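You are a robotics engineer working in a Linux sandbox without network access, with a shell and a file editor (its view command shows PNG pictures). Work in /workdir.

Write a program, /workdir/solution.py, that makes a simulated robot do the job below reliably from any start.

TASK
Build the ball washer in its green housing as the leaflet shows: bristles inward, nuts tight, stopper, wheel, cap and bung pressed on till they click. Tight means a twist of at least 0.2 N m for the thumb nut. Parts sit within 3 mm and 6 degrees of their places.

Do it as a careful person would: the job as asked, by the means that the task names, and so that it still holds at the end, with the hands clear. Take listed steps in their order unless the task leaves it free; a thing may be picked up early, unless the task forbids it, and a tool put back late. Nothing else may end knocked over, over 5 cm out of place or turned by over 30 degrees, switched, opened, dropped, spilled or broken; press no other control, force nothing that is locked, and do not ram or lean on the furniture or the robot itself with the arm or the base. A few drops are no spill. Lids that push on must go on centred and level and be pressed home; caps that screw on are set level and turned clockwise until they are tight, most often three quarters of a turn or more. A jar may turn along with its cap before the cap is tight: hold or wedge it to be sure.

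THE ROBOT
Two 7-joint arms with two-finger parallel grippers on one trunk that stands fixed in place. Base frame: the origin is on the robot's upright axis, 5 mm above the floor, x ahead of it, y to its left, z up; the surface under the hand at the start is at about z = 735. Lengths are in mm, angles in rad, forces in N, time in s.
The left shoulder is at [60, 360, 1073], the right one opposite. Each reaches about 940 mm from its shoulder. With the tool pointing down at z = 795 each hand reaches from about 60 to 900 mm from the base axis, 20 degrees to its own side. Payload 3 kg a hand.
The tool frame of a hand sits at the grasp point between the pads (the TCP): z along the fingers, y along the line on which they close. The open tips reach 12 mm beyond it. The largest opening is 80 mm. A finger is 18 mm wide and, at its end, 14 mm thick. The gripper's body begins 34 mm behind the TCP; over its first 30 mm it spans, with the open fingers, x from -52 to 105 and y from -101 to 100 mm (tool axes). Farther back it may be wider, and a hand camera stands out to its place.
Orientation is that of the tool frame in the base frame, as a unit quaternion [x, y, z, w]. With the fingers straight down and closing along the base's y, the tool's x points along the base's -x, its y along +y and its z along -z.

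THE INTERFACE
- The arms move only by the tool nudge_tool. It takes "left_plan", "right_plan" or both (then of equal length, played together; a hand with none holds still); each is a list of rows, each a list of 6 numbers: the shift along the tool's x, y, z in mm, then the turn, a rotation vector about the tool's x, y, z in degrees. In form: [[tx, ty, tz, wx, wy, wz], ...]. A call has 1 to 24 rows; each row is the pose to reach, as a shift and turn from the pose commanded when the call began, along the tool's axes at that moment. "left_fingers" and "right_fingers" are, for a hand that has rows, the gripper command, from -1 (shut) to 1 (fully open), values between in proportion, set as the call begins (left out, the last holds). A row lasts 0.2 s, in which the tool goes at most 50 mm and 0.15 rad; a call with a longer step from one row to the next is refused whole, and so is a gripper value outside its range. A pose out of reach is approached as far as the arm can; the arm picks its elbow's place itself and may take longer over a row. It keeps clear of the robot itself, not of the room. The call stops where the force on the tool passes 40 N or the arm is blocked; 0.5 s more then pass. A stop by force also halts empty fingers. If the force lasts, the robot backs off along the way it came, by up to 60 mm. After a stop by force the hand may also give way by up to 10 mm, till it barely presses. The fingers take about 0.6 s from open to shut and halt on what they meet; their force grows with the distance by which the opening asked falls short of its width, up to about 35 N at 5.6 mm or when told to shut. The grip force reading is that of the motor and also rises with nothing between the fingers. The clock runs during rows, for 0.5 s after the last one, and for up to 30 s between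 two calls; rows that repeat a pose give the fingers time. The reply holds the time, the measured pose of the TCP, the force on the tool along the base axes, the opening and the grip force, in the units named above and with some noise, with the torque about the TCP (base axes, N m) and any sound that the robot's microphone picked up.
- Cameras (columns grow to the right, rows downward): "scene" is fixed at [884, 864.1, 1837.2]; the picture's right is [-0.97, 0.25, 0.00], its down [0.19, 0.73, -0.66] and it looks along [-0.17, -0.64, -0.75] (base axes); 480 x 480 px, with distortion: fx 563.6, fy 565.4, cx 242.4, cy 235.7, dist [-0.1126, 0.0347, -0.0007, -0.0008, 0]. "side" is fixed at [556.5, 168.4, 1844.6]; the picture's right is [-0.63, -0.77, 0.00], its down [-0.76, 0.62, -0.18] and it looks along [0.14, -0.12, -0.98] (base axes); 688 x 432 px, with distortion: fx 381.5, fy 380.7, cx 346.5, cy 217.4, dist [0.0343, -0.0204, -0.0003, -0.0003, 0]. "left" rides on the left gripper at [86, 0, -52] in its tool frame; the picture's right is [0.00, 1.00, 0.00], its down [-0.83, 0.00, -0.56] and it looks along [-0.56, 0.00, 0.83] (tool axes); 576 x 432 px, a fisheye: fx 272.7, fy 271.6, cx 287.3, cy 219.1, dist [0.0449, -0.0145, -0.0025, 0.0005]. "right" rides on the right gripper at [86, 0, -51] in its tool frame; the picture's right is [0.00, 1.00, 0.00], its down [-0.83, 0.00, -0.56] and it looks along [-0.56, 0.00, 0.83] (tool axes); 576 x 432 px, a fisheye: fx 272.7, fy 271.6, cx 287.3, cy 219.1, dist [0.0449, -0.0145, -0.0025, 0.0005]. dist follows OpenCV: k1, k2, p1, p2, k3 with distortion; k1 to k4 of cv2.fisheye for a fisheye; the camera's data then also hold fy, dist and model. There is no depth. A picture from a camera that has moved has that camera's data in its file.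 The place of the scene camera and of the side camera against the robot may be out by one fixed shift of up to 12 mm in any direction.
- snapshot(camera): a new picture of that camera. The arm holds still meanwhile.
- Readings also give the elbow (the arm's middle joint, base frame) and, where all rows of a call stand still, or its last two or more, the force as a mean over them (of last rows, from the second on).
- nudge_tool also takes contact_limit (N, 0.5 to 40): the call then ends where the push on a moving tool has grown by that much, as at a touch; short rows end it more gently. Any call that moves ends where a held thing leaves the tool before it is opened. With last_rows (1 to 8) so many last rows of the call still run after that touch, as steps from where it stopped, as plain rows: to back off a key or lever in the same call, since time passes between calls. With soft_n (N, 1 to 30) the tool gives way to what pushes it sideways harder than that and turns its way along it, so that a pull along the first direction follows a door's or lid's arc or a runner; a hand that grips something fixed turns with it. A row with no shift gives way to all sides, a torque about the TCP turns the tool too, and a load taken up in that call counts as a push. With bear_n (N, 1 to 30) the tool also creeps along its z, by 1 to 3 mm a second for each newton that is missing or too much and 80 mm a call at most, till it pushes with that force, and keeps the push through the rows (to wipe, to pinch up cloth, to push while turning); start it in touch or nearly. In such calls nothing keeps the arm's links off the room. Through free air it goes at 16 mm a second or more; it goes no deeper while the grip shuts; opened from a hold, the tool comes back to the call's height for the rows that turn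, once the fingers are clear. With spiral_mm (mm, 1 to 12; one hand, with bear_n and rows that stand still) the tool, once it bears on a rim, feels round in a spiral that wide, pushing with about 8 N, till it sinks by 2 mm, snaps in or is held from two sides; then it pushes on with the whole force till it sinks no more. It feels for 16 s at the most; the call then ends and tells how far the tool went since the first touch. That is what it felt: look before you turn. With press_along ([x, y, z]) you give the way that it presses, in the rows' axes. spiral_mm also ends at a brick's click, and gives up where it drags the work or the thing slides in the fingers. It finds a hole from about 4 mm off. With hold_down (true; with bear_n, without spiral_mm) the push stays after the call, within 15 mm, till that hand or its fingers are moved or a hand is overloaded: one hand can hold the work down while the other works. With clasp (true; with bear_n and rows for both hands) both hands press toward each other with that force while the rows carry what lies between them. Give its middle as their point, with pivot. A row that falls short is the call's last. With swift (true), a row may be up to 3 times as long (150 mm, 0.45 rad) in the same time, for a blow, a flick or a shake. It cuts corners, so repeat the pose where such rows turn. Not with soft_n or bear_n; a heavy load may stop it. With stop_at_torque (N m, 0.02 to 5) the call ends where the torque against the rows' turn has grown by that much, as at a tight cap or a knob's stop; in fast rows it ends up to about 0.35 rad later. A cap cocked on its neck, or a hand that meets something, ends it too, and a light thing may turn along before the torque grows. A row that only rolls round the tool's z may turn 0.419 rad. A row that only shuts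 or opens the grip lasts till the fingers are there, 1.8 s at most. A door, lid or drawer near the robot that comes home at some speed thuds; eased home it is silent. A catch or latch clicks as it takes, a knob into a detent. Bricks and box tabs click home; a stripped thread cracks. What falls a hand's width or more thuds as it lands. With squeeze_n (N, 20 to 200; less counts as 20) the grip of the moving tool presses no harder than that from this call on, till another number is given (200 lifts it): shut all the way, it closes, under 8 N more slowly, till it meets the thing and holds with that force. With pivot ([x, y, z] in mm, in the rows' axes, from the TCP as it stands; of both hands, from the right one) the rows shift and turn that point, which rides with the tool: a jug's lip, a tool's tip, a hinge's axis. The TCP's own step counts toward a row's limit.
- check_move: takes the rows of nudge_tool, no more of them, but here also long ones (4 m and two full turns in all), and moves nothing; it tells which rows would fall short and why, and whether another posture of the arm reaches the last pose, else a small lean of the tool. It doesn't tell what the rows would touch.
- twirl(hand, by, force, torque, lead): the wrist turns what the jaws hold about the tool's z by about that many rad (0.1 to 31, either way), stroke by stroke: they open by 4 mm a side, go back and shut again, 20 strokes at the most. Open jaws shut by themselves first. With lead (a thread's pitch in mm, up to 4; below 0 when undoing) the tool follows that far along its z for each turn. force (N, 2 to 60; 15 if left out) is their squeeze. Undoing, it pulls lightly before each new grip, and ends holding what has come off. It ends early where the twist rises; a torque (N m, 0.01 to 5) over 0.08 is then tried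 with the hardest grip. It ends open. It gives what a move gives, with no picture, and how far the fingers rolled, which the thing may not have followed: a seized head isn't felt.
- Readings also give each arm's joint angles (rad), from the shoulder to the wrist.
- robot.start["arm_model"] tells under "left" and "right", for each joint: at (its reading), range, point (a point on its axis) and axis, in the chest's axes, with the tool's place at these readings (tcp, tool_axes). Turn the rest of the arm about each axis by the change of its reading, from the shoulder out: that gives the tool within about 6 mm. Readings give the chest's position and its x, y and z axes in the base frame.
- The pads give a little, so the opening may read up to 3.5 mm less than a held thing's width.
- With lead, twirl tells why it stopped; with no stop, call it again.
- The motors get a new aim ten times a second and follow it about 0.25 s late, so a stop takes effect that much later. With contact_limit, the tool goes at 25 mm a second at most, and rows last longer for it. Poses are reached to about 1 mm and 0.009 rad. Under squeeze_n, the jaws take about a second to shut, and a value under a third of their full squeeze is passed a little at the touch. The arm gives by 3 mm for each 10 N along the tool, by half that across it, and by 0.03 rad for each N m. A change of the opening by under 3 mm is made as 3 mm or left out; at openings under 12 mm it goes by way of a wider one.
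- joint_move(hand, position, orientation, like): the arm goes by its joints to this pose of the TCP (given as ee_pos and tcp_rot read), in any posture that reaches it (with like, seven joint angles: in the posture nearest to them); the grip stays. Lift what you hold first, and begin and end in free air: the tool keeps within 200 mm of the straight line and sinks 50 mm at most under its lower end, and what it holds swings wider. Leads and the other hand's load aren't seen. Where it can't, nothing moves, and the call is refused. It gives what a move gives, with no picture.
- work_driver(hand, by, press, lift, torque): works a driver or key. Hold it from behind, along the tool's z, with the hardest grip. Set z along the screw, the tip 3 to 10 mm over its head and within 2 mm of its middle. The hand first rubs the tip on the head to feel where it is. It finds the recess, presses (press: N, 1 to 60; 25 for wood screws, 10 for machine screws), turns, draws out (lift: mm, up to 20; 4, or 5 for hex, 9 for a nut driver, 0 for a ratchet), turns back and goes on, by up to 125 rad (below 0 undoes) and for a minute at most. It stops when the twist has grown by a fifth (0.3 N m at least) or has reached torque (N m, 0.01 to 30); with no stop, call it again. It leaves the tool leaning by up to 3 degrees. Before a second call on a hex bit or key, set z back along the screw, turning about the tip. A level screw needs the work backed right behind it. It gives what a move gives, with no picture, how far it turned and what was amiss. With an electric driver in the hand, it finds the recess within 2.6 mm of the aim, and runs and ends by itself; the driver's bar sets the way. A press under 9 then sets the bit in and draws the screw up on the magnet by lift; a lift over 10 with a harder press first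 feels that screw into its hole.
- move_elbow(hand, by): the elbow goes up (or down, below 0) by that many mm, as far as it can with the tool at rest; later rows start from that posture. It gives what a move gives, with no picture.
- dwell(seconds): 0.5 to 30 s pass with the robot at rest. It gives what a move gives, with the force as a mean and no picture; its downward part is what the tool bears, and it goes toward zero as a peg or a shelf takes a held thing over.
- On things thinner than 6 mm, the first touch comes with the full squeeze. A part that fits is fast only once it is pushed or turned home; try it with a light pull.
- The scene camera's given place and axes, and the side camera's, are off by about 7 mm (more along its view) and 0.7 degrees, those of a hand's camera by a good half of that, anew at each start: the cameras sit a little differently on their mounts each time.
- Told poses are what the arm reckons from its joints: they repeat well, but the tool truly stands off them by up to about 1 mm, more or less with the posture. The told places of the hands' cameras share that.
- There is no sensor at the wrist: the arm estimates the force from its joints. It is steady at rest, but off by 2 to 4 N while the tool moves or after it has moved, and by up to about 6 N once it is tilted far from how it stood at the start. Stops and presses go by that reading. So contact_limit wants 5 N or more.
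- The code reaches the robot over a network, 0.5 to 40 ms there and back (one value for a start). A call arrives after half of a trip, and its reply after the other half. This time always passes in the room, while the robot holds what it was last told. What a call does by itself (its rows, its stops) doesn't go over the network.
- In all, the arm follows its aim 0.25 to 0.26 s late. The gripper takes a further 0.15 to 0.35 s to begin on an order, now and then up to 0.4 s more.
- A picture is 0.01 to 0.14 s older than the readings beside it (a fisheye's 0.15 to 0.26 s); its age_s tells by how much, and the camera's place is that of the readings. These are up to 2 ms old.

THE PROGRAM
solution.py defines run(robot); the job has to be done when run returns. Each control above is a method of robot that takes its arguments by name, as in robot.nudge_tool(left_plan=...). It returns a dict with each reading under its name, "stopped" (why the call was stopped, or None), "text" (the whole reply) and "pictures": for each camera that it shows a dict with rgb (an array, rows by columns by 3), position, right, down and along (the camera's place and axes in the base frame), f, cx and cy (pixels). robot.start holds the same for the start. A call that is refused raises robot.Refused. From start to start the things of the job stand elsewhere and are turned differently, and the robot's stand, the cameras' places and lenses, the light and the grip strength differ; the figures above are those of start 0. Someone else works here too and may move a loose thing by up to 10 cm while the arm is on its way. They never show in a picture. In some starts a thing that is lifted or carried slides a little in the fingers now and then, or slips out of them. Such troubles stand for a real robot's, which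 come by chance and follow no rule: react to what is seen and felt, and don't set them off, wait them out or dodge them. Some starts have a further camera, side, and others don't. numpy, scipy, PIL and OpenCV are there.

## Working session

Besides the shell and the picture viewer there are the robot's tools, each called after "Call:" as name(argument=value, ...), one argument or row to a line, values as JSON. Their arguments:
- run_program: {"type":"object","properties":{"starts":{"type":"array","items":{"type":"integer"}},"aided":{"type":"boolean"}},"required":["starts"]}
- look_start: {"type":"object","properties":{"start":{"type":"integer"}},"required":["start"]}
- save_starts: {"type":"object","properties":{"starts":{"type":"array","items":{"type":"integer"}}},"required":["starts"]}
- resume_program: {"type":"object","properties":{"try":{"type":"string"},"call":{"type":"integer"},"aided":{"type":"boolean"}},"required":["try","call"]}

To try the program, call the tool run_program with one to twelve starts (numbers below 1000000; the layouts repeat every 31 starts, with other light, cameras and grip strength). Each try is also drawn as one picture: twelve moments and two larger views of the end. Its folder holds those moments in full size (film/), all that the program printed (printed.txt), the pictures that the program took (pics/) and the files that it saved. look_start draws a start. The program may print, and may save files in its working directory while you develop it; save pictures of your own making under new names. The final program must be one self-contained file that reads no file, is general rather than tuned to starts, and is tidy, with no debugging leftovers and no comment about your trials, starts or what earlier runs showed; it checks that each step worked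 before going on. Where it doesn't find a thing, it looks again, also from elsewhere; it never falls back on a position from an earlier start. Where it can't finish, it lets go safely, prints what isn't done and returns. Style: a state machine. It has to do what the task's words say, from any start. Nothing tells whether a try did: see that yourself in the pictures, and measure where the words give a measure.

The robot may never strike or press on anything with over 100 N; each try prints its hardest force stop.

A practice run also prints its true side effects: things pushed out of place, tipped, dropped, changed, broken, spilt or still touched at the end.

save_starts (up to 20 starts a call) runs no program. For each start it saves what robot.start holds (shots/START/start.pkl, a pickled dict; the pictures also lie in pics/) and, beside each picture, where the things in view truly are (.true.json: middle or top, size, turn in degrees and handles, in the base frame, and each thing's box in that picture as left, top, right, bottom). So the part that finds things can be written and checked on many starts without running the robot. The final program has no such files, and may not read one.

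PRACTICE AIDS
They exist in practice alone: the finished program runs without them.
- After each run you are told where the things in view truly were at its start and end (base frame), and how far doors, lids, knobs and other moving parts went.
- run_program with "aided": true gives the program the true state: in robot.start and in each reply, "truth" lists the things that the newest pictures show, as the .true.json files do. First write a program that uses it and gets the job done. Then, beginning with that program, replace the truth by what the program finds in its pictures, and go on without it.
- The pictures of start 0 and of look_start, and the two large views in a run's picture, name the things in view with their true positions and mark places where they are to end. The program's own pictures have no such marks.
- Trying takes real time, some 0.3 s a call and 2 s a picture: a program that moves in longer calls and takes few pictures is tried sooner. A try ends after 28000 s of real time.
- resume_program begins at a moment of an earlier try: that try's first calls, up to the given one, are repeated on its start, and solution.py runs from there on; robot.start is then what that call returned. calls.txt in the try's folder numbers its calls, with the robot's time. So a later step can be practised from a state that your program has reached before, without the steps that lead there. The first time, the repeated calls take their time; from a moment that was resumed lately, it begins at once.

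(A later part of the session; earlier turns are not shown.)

View /workdir/v/a.png

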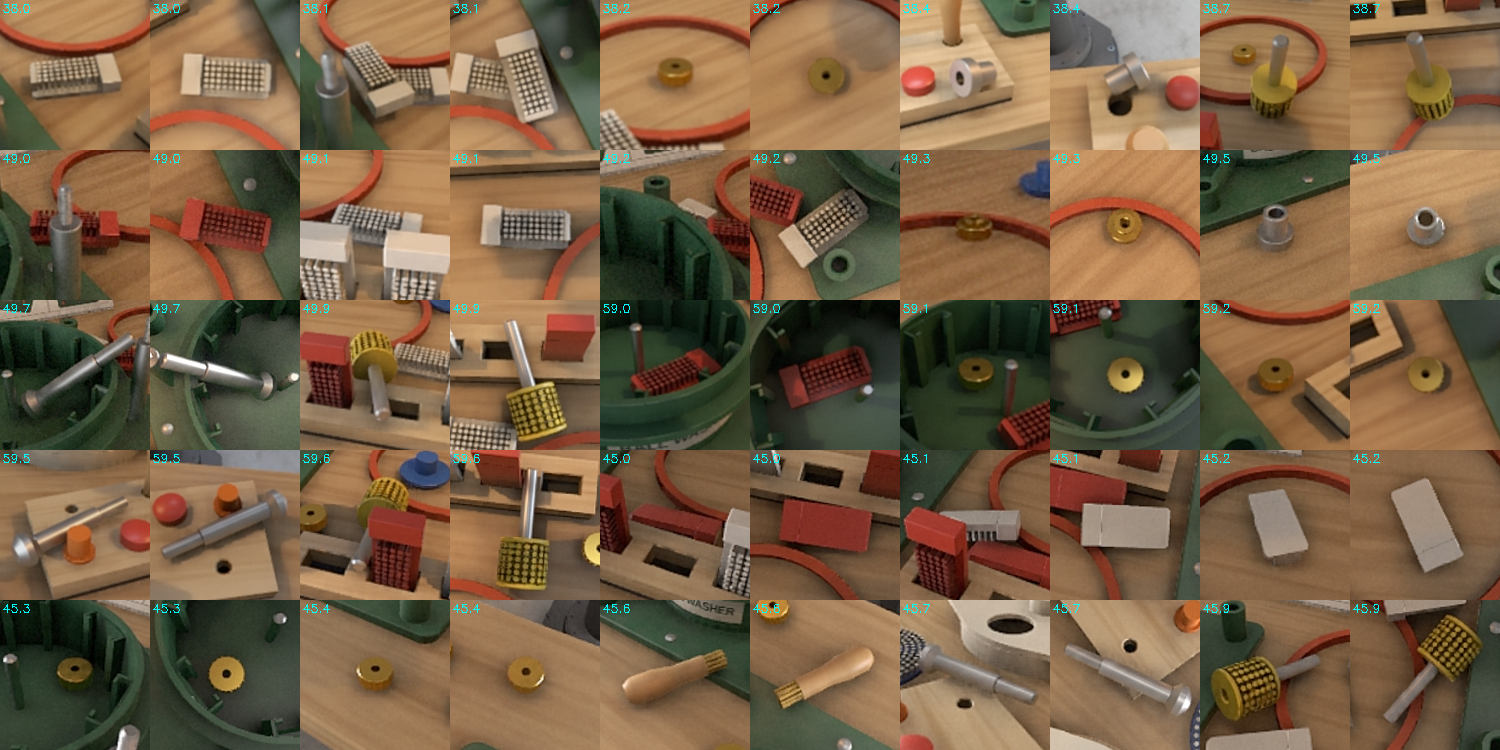

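```bash
cd /workdir && ls && wc -l src/* && cat src/00_head.py src/10_geometry.py src/20_models.py
```

```text
build.sh
dev
exp
notes.sh
pics
resume.sh
runs
shots
solution.py
src
start0
v
   14 src/00_head.py
  206 src/10_geometry.py
  221 src/20_models.py
  311 src/30_vision.py
  166 src/40_arm.py
  127 src/50_plan.py
  103 src/55_fallen.py
   79 src/60_bench.py
  285 src/70_machine.py
 1512 total
"""Builds the ball washer of the leaflet with a two-armed robot.

Lengths are in mm and angles in degrees, unless a name says otherwise.  A pose is a 4 x 4 matrix.
A part's frame has its origin in the middle of its foot and z up its axis.
"""
import itertools
from dataclasses import dataclass, field
from enum import Enum, auto
from functools import cached_property

import cv2
import numpy as np
from scipy.spatial.transform import Rotation


# ----------------------------------------------------------------------------------------------
# Geometry
# ----------------------------------------------------------------------------------------------

UP = np.array([0.0, 0.0, 1.0])
norm = np.linalg.norm
inverse = np.linalg.inv


def dot(first, second):
    return (first * second).sum(axis=-1)


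def unit(vectors):
    return vectors / (norm(vectors, axis=-1, keepdims=True) + 1e-12)


def turn(vector):
    """Rotation matrix of a rotation vector."""
    return cv2.Rodrigues(np.radians(np.asarray(vector, float)))[0]


def turn_vector(matrix):
    return Rotation.from_matrix(matrix[:3, :3]).as_rotvec(degrees=True)


def pose(position=(0, 0, 0), rotation=np.eye(3)):
    result = np.eye(4)
    result[:3, :3], result[:3, 3] = rotation, position
    return result


def upright(position, yaw=0.0):
    return pose(position, turn(UP * yaw))


def apply(frame, points):
    return np.asarray(points, float) @ frame[:3, :3].T + frame[:3, 3]


def shifted(frame, shift):
    return pose(frame[:3, 3] + shift, frame[:3, :3])


def raised(frame, height):
    return shifted(frame, UP * height)


def moved(frame, step, pivot):
    """The frame shifted by step[:3] and turned by step[3:] about the pivot."""
    rotation = turn(step[3:6])
    return pose(pivot + step[:3] - rotation @ pivot, rotation) @ frame


def heading(vector):
    return np.degrees(np.arctan2(vector[1], vector[0]))


def polar(radius, angle, z=0.0):
    return np.array([radius * np.cos(np.radians(angle)), radius * np.sin(np.radians(angle)), z])


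def wrap(angle):
    return (angle + 180.0) % 360.0 - 180.0


def swing(start, end):
    """Shortest rotation vector that takes one unit vector to another."""
    axis = np.cross(start, end)
    return unit(axis) * np.degrees(np.arctan2(norm(axis), np.dot(start, end)))


def tilt_of(frame):
    return np.degrees(np.arccos(np.clip(frame[2, 2], -1, 1)))


def yaw_of(frame):
    return heading(frame[:3, 0])


def rectangle(x0, x1, y0, y1):
    return np.array([[x0, y0], [x1, y0], [x1, y1], [x0, y1]], float)


def spots(radius, z, count=8):
    return np.array([polar(radius, angle, z) for angle in np.arange(count) * 360 / count])


def spaced(start, end, spacing):
    return np.linspace(start, end, int(norm(np.subtract(end, start)) / spacing) + 2)


class Shape:
    """A rigid body of upright tubes and prisms, with the edges that a camera sees of it."""

    def __init__(self, spacing=2.0):
        self.spacing = spacing
        self.tubes, self.prisms, self.plans = [], [], []
        self.edges = np.zeros((0, 7))       # point, tangent, and a radius where it is a flank
        self.skin = np.zeros((0, 3))        # points on its walls
        self.bristly = np.zeros(0, bool)    # which of them lie on bristles

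    def _add(self, points, tangents, radius=0.0):
        points, tangents = np.broadcast_arrays(points, tangents)
        radii = np.broadcast_to(radius, len(points))
        self.edges = np.vstack([self.edges, np.column_stack([points, tangents, radii])])
        return self

    def _wall(self, girdle, z0, z1, bristles):
        points = [(x, y, z) for x, y in girdle for z in spaced(z0, z1, 3 * self.spacing)]
        self.skin = np.vstack([self.skin, points])
        self.bristly = np.append(self.bristly, [bristles] * len(points))

    def _shares(self, length, least):
        count = max(least, int(length / self.spacing + 0.37))
        return (np.arange(count) + 0.5) / count

    def circle(self, radius, z, at=(0, 0), arc=(0, 360)):
        span = arc[1] - arc[0]
        angles = arc[0] + span * self._shares(radius * np.radians(span), int(span / 22))
        return self._add([polar(radius, a, z) + (at[0], at[1], 0) for a in angles],
                         [polar(1, a + 90) for a in angles])

    def line(self, start, end):
        way = np.subtract(end, start)
        return self._add(start + self._shares(norm(way), 2)[:, None] * way, way / norm(way))

    def flank(self, radius, z0, z1, at=(0, 0)):
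        """The two outlines of a cylinder, which depend on where it is seen from."""
        heights = z0 + (z1 - z0) * self._shares(z1 - z0, 1)
        return self._add([(at[0], at[1], z) for z in heights], UP, radius)

    def tube(self, radius, z0, z1, bore=0.0, at=(0, 0), edges="top flank", bristles=False):
        self.tubes.append((at[0], at[1], radius, bore, z0, z1))
        self._wall(spots(radius, 0, int(2 * radius / self.spacing) + 2)[:, :2] + at, z0, z1, bristles)
        for end, z in (("top", z1), ("foot", z0)):
            if end in edges:
                self.circle(radius, z, at)
                if bore:
                    self.circle(bore, z, at)
        if "flank" in edges:
            self.flank(radius, z0, z1, at)
        return self

    def prism(self, corners, z0, z1, edges="", bristles=False):
        """A convex prism; its corners run anticlockwise."""
        corners = np.asarray(corners, float)
        following = np.roll(corners, -1, axis=0)
        normals = (following - corners)[:, ::-1] * (1, -1)
        normals /= norm(normals, axis=1, keepdims=True)
        walls = np.column_stack([normals, 0 * normals[:, 0], (normals * corners).sum(axis=1)])
        self.prisms.append(np.vstack([walls, [0, 0, 1, z1], [0, 0, -1, -z0]]))
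        self.plans.append((corners, z1))
        for a, b in zip(corners, following):
            self._wall(spaced(a, b, 3 * self.spacing)[1:], z0, z1, bristles)
            if "top" in edges:
                self.line((*a, z1), (*b, z1))
            if "foot" in edges:
                self.line((*a, z0), (*b, z0))
            if "flank" in edges:
                self.line((*a, z0), (*a, z1))
        return self

    @property
    def height(self):
        return self.edges[:, 2].max()

    @property
    def middle(self):
        return UP * self.height / 2

    def outline(self, eye):
        """Points and tangents of all edges, for an eye given in the shape's frame."""
        points, tangents, radii = self.edges[:, :3].copy(), self.edges[:, 3:6], self.edges[:, 6]
        flanks = radii > 0
        toward = (eye - points[flanks]) * (1, 1, 0)
        distance = norm(toward, axis=1, keepdims=True) + 1e-9
        radius = radii[flanks, None]
        cosine = np.minimum(radius / distance, 1.0)
        middle = points[flanks] + toward / distance * radius * cosine
        aside = np.cross(UP, toward / distance) * radius * np.sqrt(1 - cosine ** 2)
        points[flanks] = middle + aside
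        return np.vstack([points, middle - aside]), np.vstack([tangents, tangents[flanks]])

    def hides(self, points, eye, grow=-0.25):
        """Which of the points lie behind the shape, itself grown by a margin."""
        ways = eye - points
        ways[np.abs(ways) < 1e-9] = 1e-9
        hidden = np.zeros(len(points), bool)
        for x, y, radius, bore, z0, z1 in self.tubes:
            ends = (np.array([[z0 - grow], [z1 + grow]]) - points[:, 2]) / ways[:, 2]
            first, last = np.clip(np.sort(ends, axis=0), 0, 1)
            start, way = points[:, :2] - (x, y), ways[:, :2]
            nearest = np.clip(-(start * way).sum(axis=1) / (way * way).sum(axis=1), first, last)
            near, enter, leave = (norm(start + way * share[:, None], axis=1)
                                  for share in (nearest, first, last))
            hidden |= ((last > first) & (near < radius + grow)
                       & (np.maximum(enter, leave) > (bore - grow if bore else -1)))
        for planes in self.prisms:
            speed = ways @ planes[:, :3].T + 1e-12
            cuts = (planes[:, 3] + grow - points @ planes[:, :3].T) / speed
            hidden |= (np.where(speed < 0, cuts, 0).max(axis=1)
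                       < np.where(speed > 0, cuts, 1).min(axis=1))
        return hidden


# ----------------------------------------------------------------------------------------------
# The hand, the housing and the parts
# ----------------------------------------------------------------------------------------------

CAMERA_AXES = turn((0, -34.2, 0)) @ turn((0, 0, 90))
IMAGE_CIRCLE = 1.06

# A finger's x runs outward from its pad, its y toward its tip and its z toward the camera.
FINGER = (Shape().prism(rectangle(0, 14.4, -5.5, 11.5), -8.8, 8.8)
          .prism([(8, -5), (18, -24), (26.5, -24), (15.8, -5)], -10, 10)
          .prism(rectangle(13, 26.5, -40, -23), -10.5, 10.5))
FINGER_MARKS = (Shape(1.0).line((9.39, -4, 8.4), (9.39, 9, 8.4))
                .line((14.38, -3, 8.4), (14.38, 9, 8.4))
                .line((2, 10.78, 8.4), (8, 10.78, 8.4))
                .line((7.93, -4.86, -7), (7.93, -4.86, 7))
                .line((1, -4.86, -8.04), (7, -4.86, -8.04))
                .line((16.5, -6, 8.45), (24.36, -20, 9.85))
                .line((9.11, -7, -9.37), (16.75, -20, -10.77)))
PALM = Shape().prism(rectangle(-24, 24, -101, 101), -100, -34)
PAD_MIDDLE, PAD_HALF, TIP = 3.2, 8.8, 12.0


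def box_skin(xs, ys, zs, spacing):
    """Points on the faces of a box."""
    lines = [spaced(*ends, spacing) for ends in (xs, ys, zs)]
    points = np.stack(np.meshgrid(*lines), axis=-1).reshape(-1, 3)
    return points[((points == points.min(axis=0)) | (points == points.max(axis=0))).any(axis=1)]


FINGER_SKIN = np.vstack([box_skin((0, 14.4), (-5, TIP), (-PAD_HALF, PAD_HALF), 3),
                         [(15.5 + 1.1 * k, -5 - 1.9 * k, z) for k in range(11) for z in range(-10, 11, 4)]])
HAND_SKIN = np.vstack([box_skin((-22, 22), (-101, 101), (-55, -34), 9),
                       box_skin((-31, 31), (-101, 101), (-100, -58), 12),
                       box_skin((-52, -22), (-18, 18), (-80, -38), 9),
                       box_skin((60, 110), (-20, 20), (-85, -38), 9),
                       box_skin((-50, 85), (-45, 45), (-160, -95), 15)])


def finger_frames(width):
    return [pose((0, side * width / 2, 0), np.array([[0, 0, 1], [side, 0, 0], [0, 1, 0]]))
            for side in (1, -1)]


def hand_bodies(tool, width):
    return [(PALM, tool)] + [(FINGER, tool @ frame) for frame in finger_frames(width)]


STUDS = [polar(98.9, angle) for angle in (0, 115, -115)]
POST_SOCKET, GROOVE_SOCKET, DRAIN = (91.85, -99.9), (-101.9, -91.8), (-101.8, 92.05)
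FILL_HOLE = (-50.0, 0.0)


def housing_shape():
    """The housing's x points from its label to the lone stud."""
    shape = Shape(3.0).prism(rectangle(-124.5, 118.55, -121.4, 121.4), 0, 7.75)
    for z in (0, 7.75):
        for x in (-124.5, 118.55):
            shape.line((x, -106, z), (x, 106, z))
        for y in (-121.4, 121.4):
            shape.line((-106, y, z), (106, y, z))
    shape.tube(77.57, 8, 64.05, 73.67, edges="").circle(73.67, 65.3).circle(77.57, 64.05)
    shape.tube(87.95, 46.2, 50.2, 77.5, edges="").circle(87.95, 50.2)
    shape.tube(3.85, 8, 57, edges="flank")
    for stud in STUDS:
        shape.tube(6.8, 8, 80, at=stud).tube(2.8, 80, 98, at=stud, edges="flank").circle(2.4, 99, stud)
    return (shape.tube(10.26, 8, 38.65, 5.42, POST_SOCKET).tube(13.4, 8, 34.6, 8.5, GROOVE_SOCKET)
            .tube(11.3, 8, 28.6, 6.44, DRAIN))


HOUSING = housing_shape()
RIM = Shape(14.0).circle(73.67, 65.3).circle(77.57, 64.05)
RACK = Shape(10.0).prism(rectangle(-23.5, 21, -145, 145), 0, 18.3, edges="top")
TRAY = Shape(10.0).prism(rectangle(-24, 76, -72, 72), 0, 18.3, edges="top")     # about the cap


def cover_shape():
    shape = Shape().tube(17, 25.5, 42, 9.2).tube(87, 0, 21, 78.5, edges="foot")
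    shape.circle(22, 25.5, FILL_HOLE)
    corners = []
    for stud, following in ((STUDS[0], 115), (STUDS[1], 245), (STUDS[2], 0)):
        angle = heading(stud)
        ear = [stud + polar(13, angle + aside, 25.5) for aside in (-41.6, 0, 41.6)]
        before, after = polar(87, angle - 41.6, 25.5), polar(87, angle + 41.6, 25.5)
        shape.line(before, ear[0]).line(ear[2], after).circle(3.8, 25.5, stud)
        shape.circle(13, 25.5, stud, (angle - 41.6, angle + 41.6))
        shape.circle(87, 25.5, arc=(angle + 41.6, following - 41.6))
        corners += [before, *ear, after, polar(87, (angle + following) / 2)]
    return shape.prism(np.array(corners)[:, :2], 21, 25.5)


def brush_shape():
    """A brush's bristles point along -x; its origin lies under the middle of its head."""
    return (Shape(1.5).prism(rectangle(-5.9, 5.9, -14.7, 14.7), 50.2, 63.6, edges="top foot flank")
            .prism(rectangle(0.9, 6, -14.75, 14.75), 1, 50, edges="foot flank")
            .prism(rectangle(-8.2, 0.9, -10.8, 10.8), 1, 48, edges="foot", bristles=True))


def leaflet_shape():
    """The leaning card, as a flight of steps."""
    shape = Shape(50.0)
    for step in range(27):
        shape.prism(rectangle(5.4 * step, 160, -218, 218), 10 * step, 10 * step + 10)
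    return shape


# Colours are bounds on the logarithms of brightness, red / green and green / blue, each taken
# against the wood of the table in the same picture.
GREEN = [((-9, -9, -0.32), (0, -0.38, 9))]
BLUE = [((-9, -9, -9), (9, -0.25, -0.55))]
RED = [((-9, 0.3, -9), (9, 9, 0.25))]
ORANGE = [((-9, 0.22, 0.2), (9, 9, 9))]
YELLOW = [((-9, -0.3, 0.25), (9, 0.27, 9))]
BRASS = YELLOW + [((0.4, -9, -9), (9, 9, 9))]
WHITE = [((0.05, -0.45, -0.6), (9, -0.07, -0.1))]
GREY = [((-0.5, -0.45, -0.6), (9, -0.07, -0.13))]
BLACK = [((-9, -0.38, -0.6), (-0.22, 0.05, -0.02))]
WOOD = [((-0.5, -0.15, -0.2), (0.4, 0.2, 0.25))]


@dataclass(eq=False)
class Kind:
    """What a kind of thing looks like, and how it is taken and put in."""
    name: str
    shape: Shape
    colour: list
    inside: np.ndarray              # points that show its colour
    outside: np.ndarray             # points beside it that don't
    yaws: tuple = (0,)              # turns to try; a round thing has just one
    stands: float = 0.0             # height of its foot over the table, where it is laid out
    grips: list = field(default_factory=list)
    entry: float = 0.0              # height over its seat at which it first meets its mate
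    drop: float = 0.0               # how far it may slide down by itself, once it is guided
    clicks: bool = False

    @property
    def round(self):
        return len(self.yaws) == 1


@dataclass
class Grip:
    width: float
    lowest: float                   # the fingertips stay above this height of the part
    aside: float = 0.0              # from the part's axis to the grip, along the line of closing
    facings: tuple = None           # headings of the camera in the part's frame, if not free
    margin: float = 12.0            # how much wider than the part the fingers open
    most_lean: float = 90.0

    @property
    def opening(self):
        return self.width + self.margin


def brush_kind(name, colour):
    inside = np.array([(x, y, 64) for x in (-2, 2) for y in (-11, -4, 4, 11)])
    outside = np.array([(x, y, 64) for x, y in ((0, -22), (0, 22), (-14, 0), (14, 0), (-40, 0), (40, 0))])
    return Kind(name, brush_shape(), colour, inside, outside, tuple(range(-36, 37, 6)), stands=5,
                grips=[Grip(12, 51, facings=(90, 270), margin=8),
                       Grip(30, 51, facings=(0, 180), margin=2.7)], entry=47, drop=10)


SQUARE = np.array([apply(upright(0, yaw), (1, y, 0)) for yaw in range(0, 360, 90)
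                   for y in (-0.85, -0.4, 0.4, 0.85)])
LEAFLET_FACE = pose((0, 0, 0), turn((0, 28.2, 0)))
LEAFLET = Kind("leaflet", leaflet_shape(), WHITE,
               apply(LEAFLET_FACE, [(0, y, z) for y in range(-200, 201, 50) for z in (6, 16)]),
               np.array([(-8, y, 0) for y in range(-200, 201, 50)] + [(5, -230, 0), (5, 230, 0)]),
               tuple(range(-45, 46, 3)))
BODY = Kind("housing", HOUSING, GREEN, SQUARE * 113 + (-3, 0, 8), SQUARE * 133 + (-3, 0, 0),
            tuple(range(-42, 43, 3)))
FLOOR_BRUSH = Kind("floor brush", Shape(1.5).tube(52.8, 0, 4, edges="foot").tube(12.8, 11, 28, 4.2),
                   BLUE, np.vstack([spots(8.5, 28), spots(52, 3, 4)]), spots(66, 0),
                   grips=[Grip(25.6, 15)], entry=43, drop=16)
STIFF_BRUSH, SOFT_BRUSH = brush_kind("stiff brush", RED), brush_kind("soft brush", WHITE)
RING = Kind("seal ring", Shape(3.0).tube(86.6, 0, 8.5, 78.5, edges="top foot"),
            RED, spots(82.5, 6, 16), spots(62, 0),
            grips=[Grip(8.1, 4, side * 82.5, margin=8, most_lean=10) for side in (1, -1)], entry=14, drop=12)
ROTOR = Kind("rotor brush", Shape(1.5).tube(18, 0, 33.3, edges="top foot", bristles=True).tube(5, 33.3, 86, edges="flank")
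             .circle(3.4, 88), YELLOW, spots(12, 33), spots(40, 0), grips=[Grip(10, 58)], entry=15, drop=3)
COVER = Kind("cover", cover_shape(), WHITE, np.vstack([spots(79, 25.5, 12), np.array(STUDS) * 1.07 + UP * 25.5]),
             np.array([(-50, -12, 25.5), (-50, 12, 25.5), (0, 0, 42)] + [polar(97, a, 25.5) for a in (57, 180, -57)]),
             tuple(range(-60, 61, 5)), grips=[Grip(34, 27.5)], entry=19, drop=2)
NUT = Kind("thumb nut", Shape(1.5).tube(13, 4, 13.3, 3.25, edges="top foot flank").tube(7, 0, 4, 3.25, edges="foot flank"),
           BRASS, spots(8.5, 13), spots(24, 6), grips=[Grip(26, 3.5)], entry=12)
STOPPER = Kind("stopper", Shape(1.5).tube(26, 6, 8.6, edges="top").tube(11, 8.6, 25).tube(21.5, 0, 6, edges="foot"),
               BLUE, spots(19, 8.6), spots(37, 4), grips=[Grip(22, 12.5)], entry=6, clicks=True)
BUSH = Kind("bearing bush", Shape(1.5).tube(13.7, 17.5, 27.5, 5.2, edges="top foot flank").tube(8.8, 0, 17.5, 5.2, edges="foot flank"),
            GREY, spots(9.5, 27.5), spots(22, 20), stands=5, grips=[Grip(27.4, 18)], entry=46, drop=3)
WHEEL = Kind("wheel", Shape(1.5).tube(29.5, 15, 29.5, 6.5, edges="top foot flank").tube(11.7, 0, 15, 5.5, edges="foot flank"),
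             BLACK, spots(22, 29.5), spots(42, 25), grips=[Grip(58, 14)], entry=18, clicks=True)
GROOVE_BRUSH = Kind("groove brush", Shape(1.5).tube(7.9, 0, 19, edges="foot top flank", bristles=True).tube(7.9, 19, 37, edges="flank").tube(7.9, 37, 57, edges="").tube(10.4, 57, 71, edges="flank").circle(6.9, 77.5),
                    WOOD, spots(4, 76), spots(0, 0, 0), stands=5, grips=[Grip(20.8, 55)], entry=25, drop=8)
POST = Kind("towel post", Shape(1.5).tube(4.8, 0, 30, edges="foot flank").tube(6.8, 30, 85, edges="flank").tube(12, 92, 94.6, edges="top").circle(6, 100),
            GREY, spots(7, 97), spots(20, 97), stands=5, grips=[Grip(13.6, 64)], entry=29, drop=8)
BUNG = Kind("bung", Shape(1.5).tube(6, 0, 10, edges="foot flank").tube(11.4, 10, 13, edges="top foot").tube(7.8, 13, 29.4),
            ORANGE, spots(4.5, 27), spots(22, 13), stands=9, grips=[Grip(15.6, 15)], entry=11, clicks=True)
CAP = Kind("cap", Shape(1.5).tube(5.5, 0, 6.7, edges="foot flank").tube(13, 6.7, 15.5, edges="top foot flank").tube(9, 15.5, 18.5, edges=""),
           RED, spots(8.5, 16), spots(21, 11), stands=12, grips=[Grip(26, 8)], entry=8, clicks=True)


# The leaflet's steps: what goes in, and where its frame comes to lie in that of the housing.
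COVER_SEAT = 61.3
COVER_TOP = COVER_SEAT + 26.2
STEPS = [
    (FLOOR_BRUSH, [upright((0, 0, 16))]),
    (STIFF_BRUSH, [upright(polar(63.6, angle, 16), angle) for angle in (30, 150, -90)]),
    (SOFT_BRUSH, [upright(polar(63.6, angle, 16), angle) for angle in (-30, 90, -150)]),
    (RING, [upright((0, 0, 51.7))]),
    (ROTOR, [upright((0, 0, 44))]),
    (COVER, [upright((0, 0, COVER_SEAT))]),
    (NUT, [upright(stud + UP * COVER_TOP) for stud in STUDS]),
    (STOPPER, [upright((*FILL_HOLE, COVER_TOP - 6))]),
    (BUSH, [upright((0, 0, 86.3))]),
    (WHEEL, [upright((0, 0, 115.3))]),
    (GROOVE_BRUSH, [upright((*GROOVE_SOCKET, 10))]),
    (POST, [upright((*POST_SOCKET, 10))]),
    (CAP, [upright((0, 0, 138.5))]),
    (BUNG, [upright((*DRAIN, 19))]),
]
```

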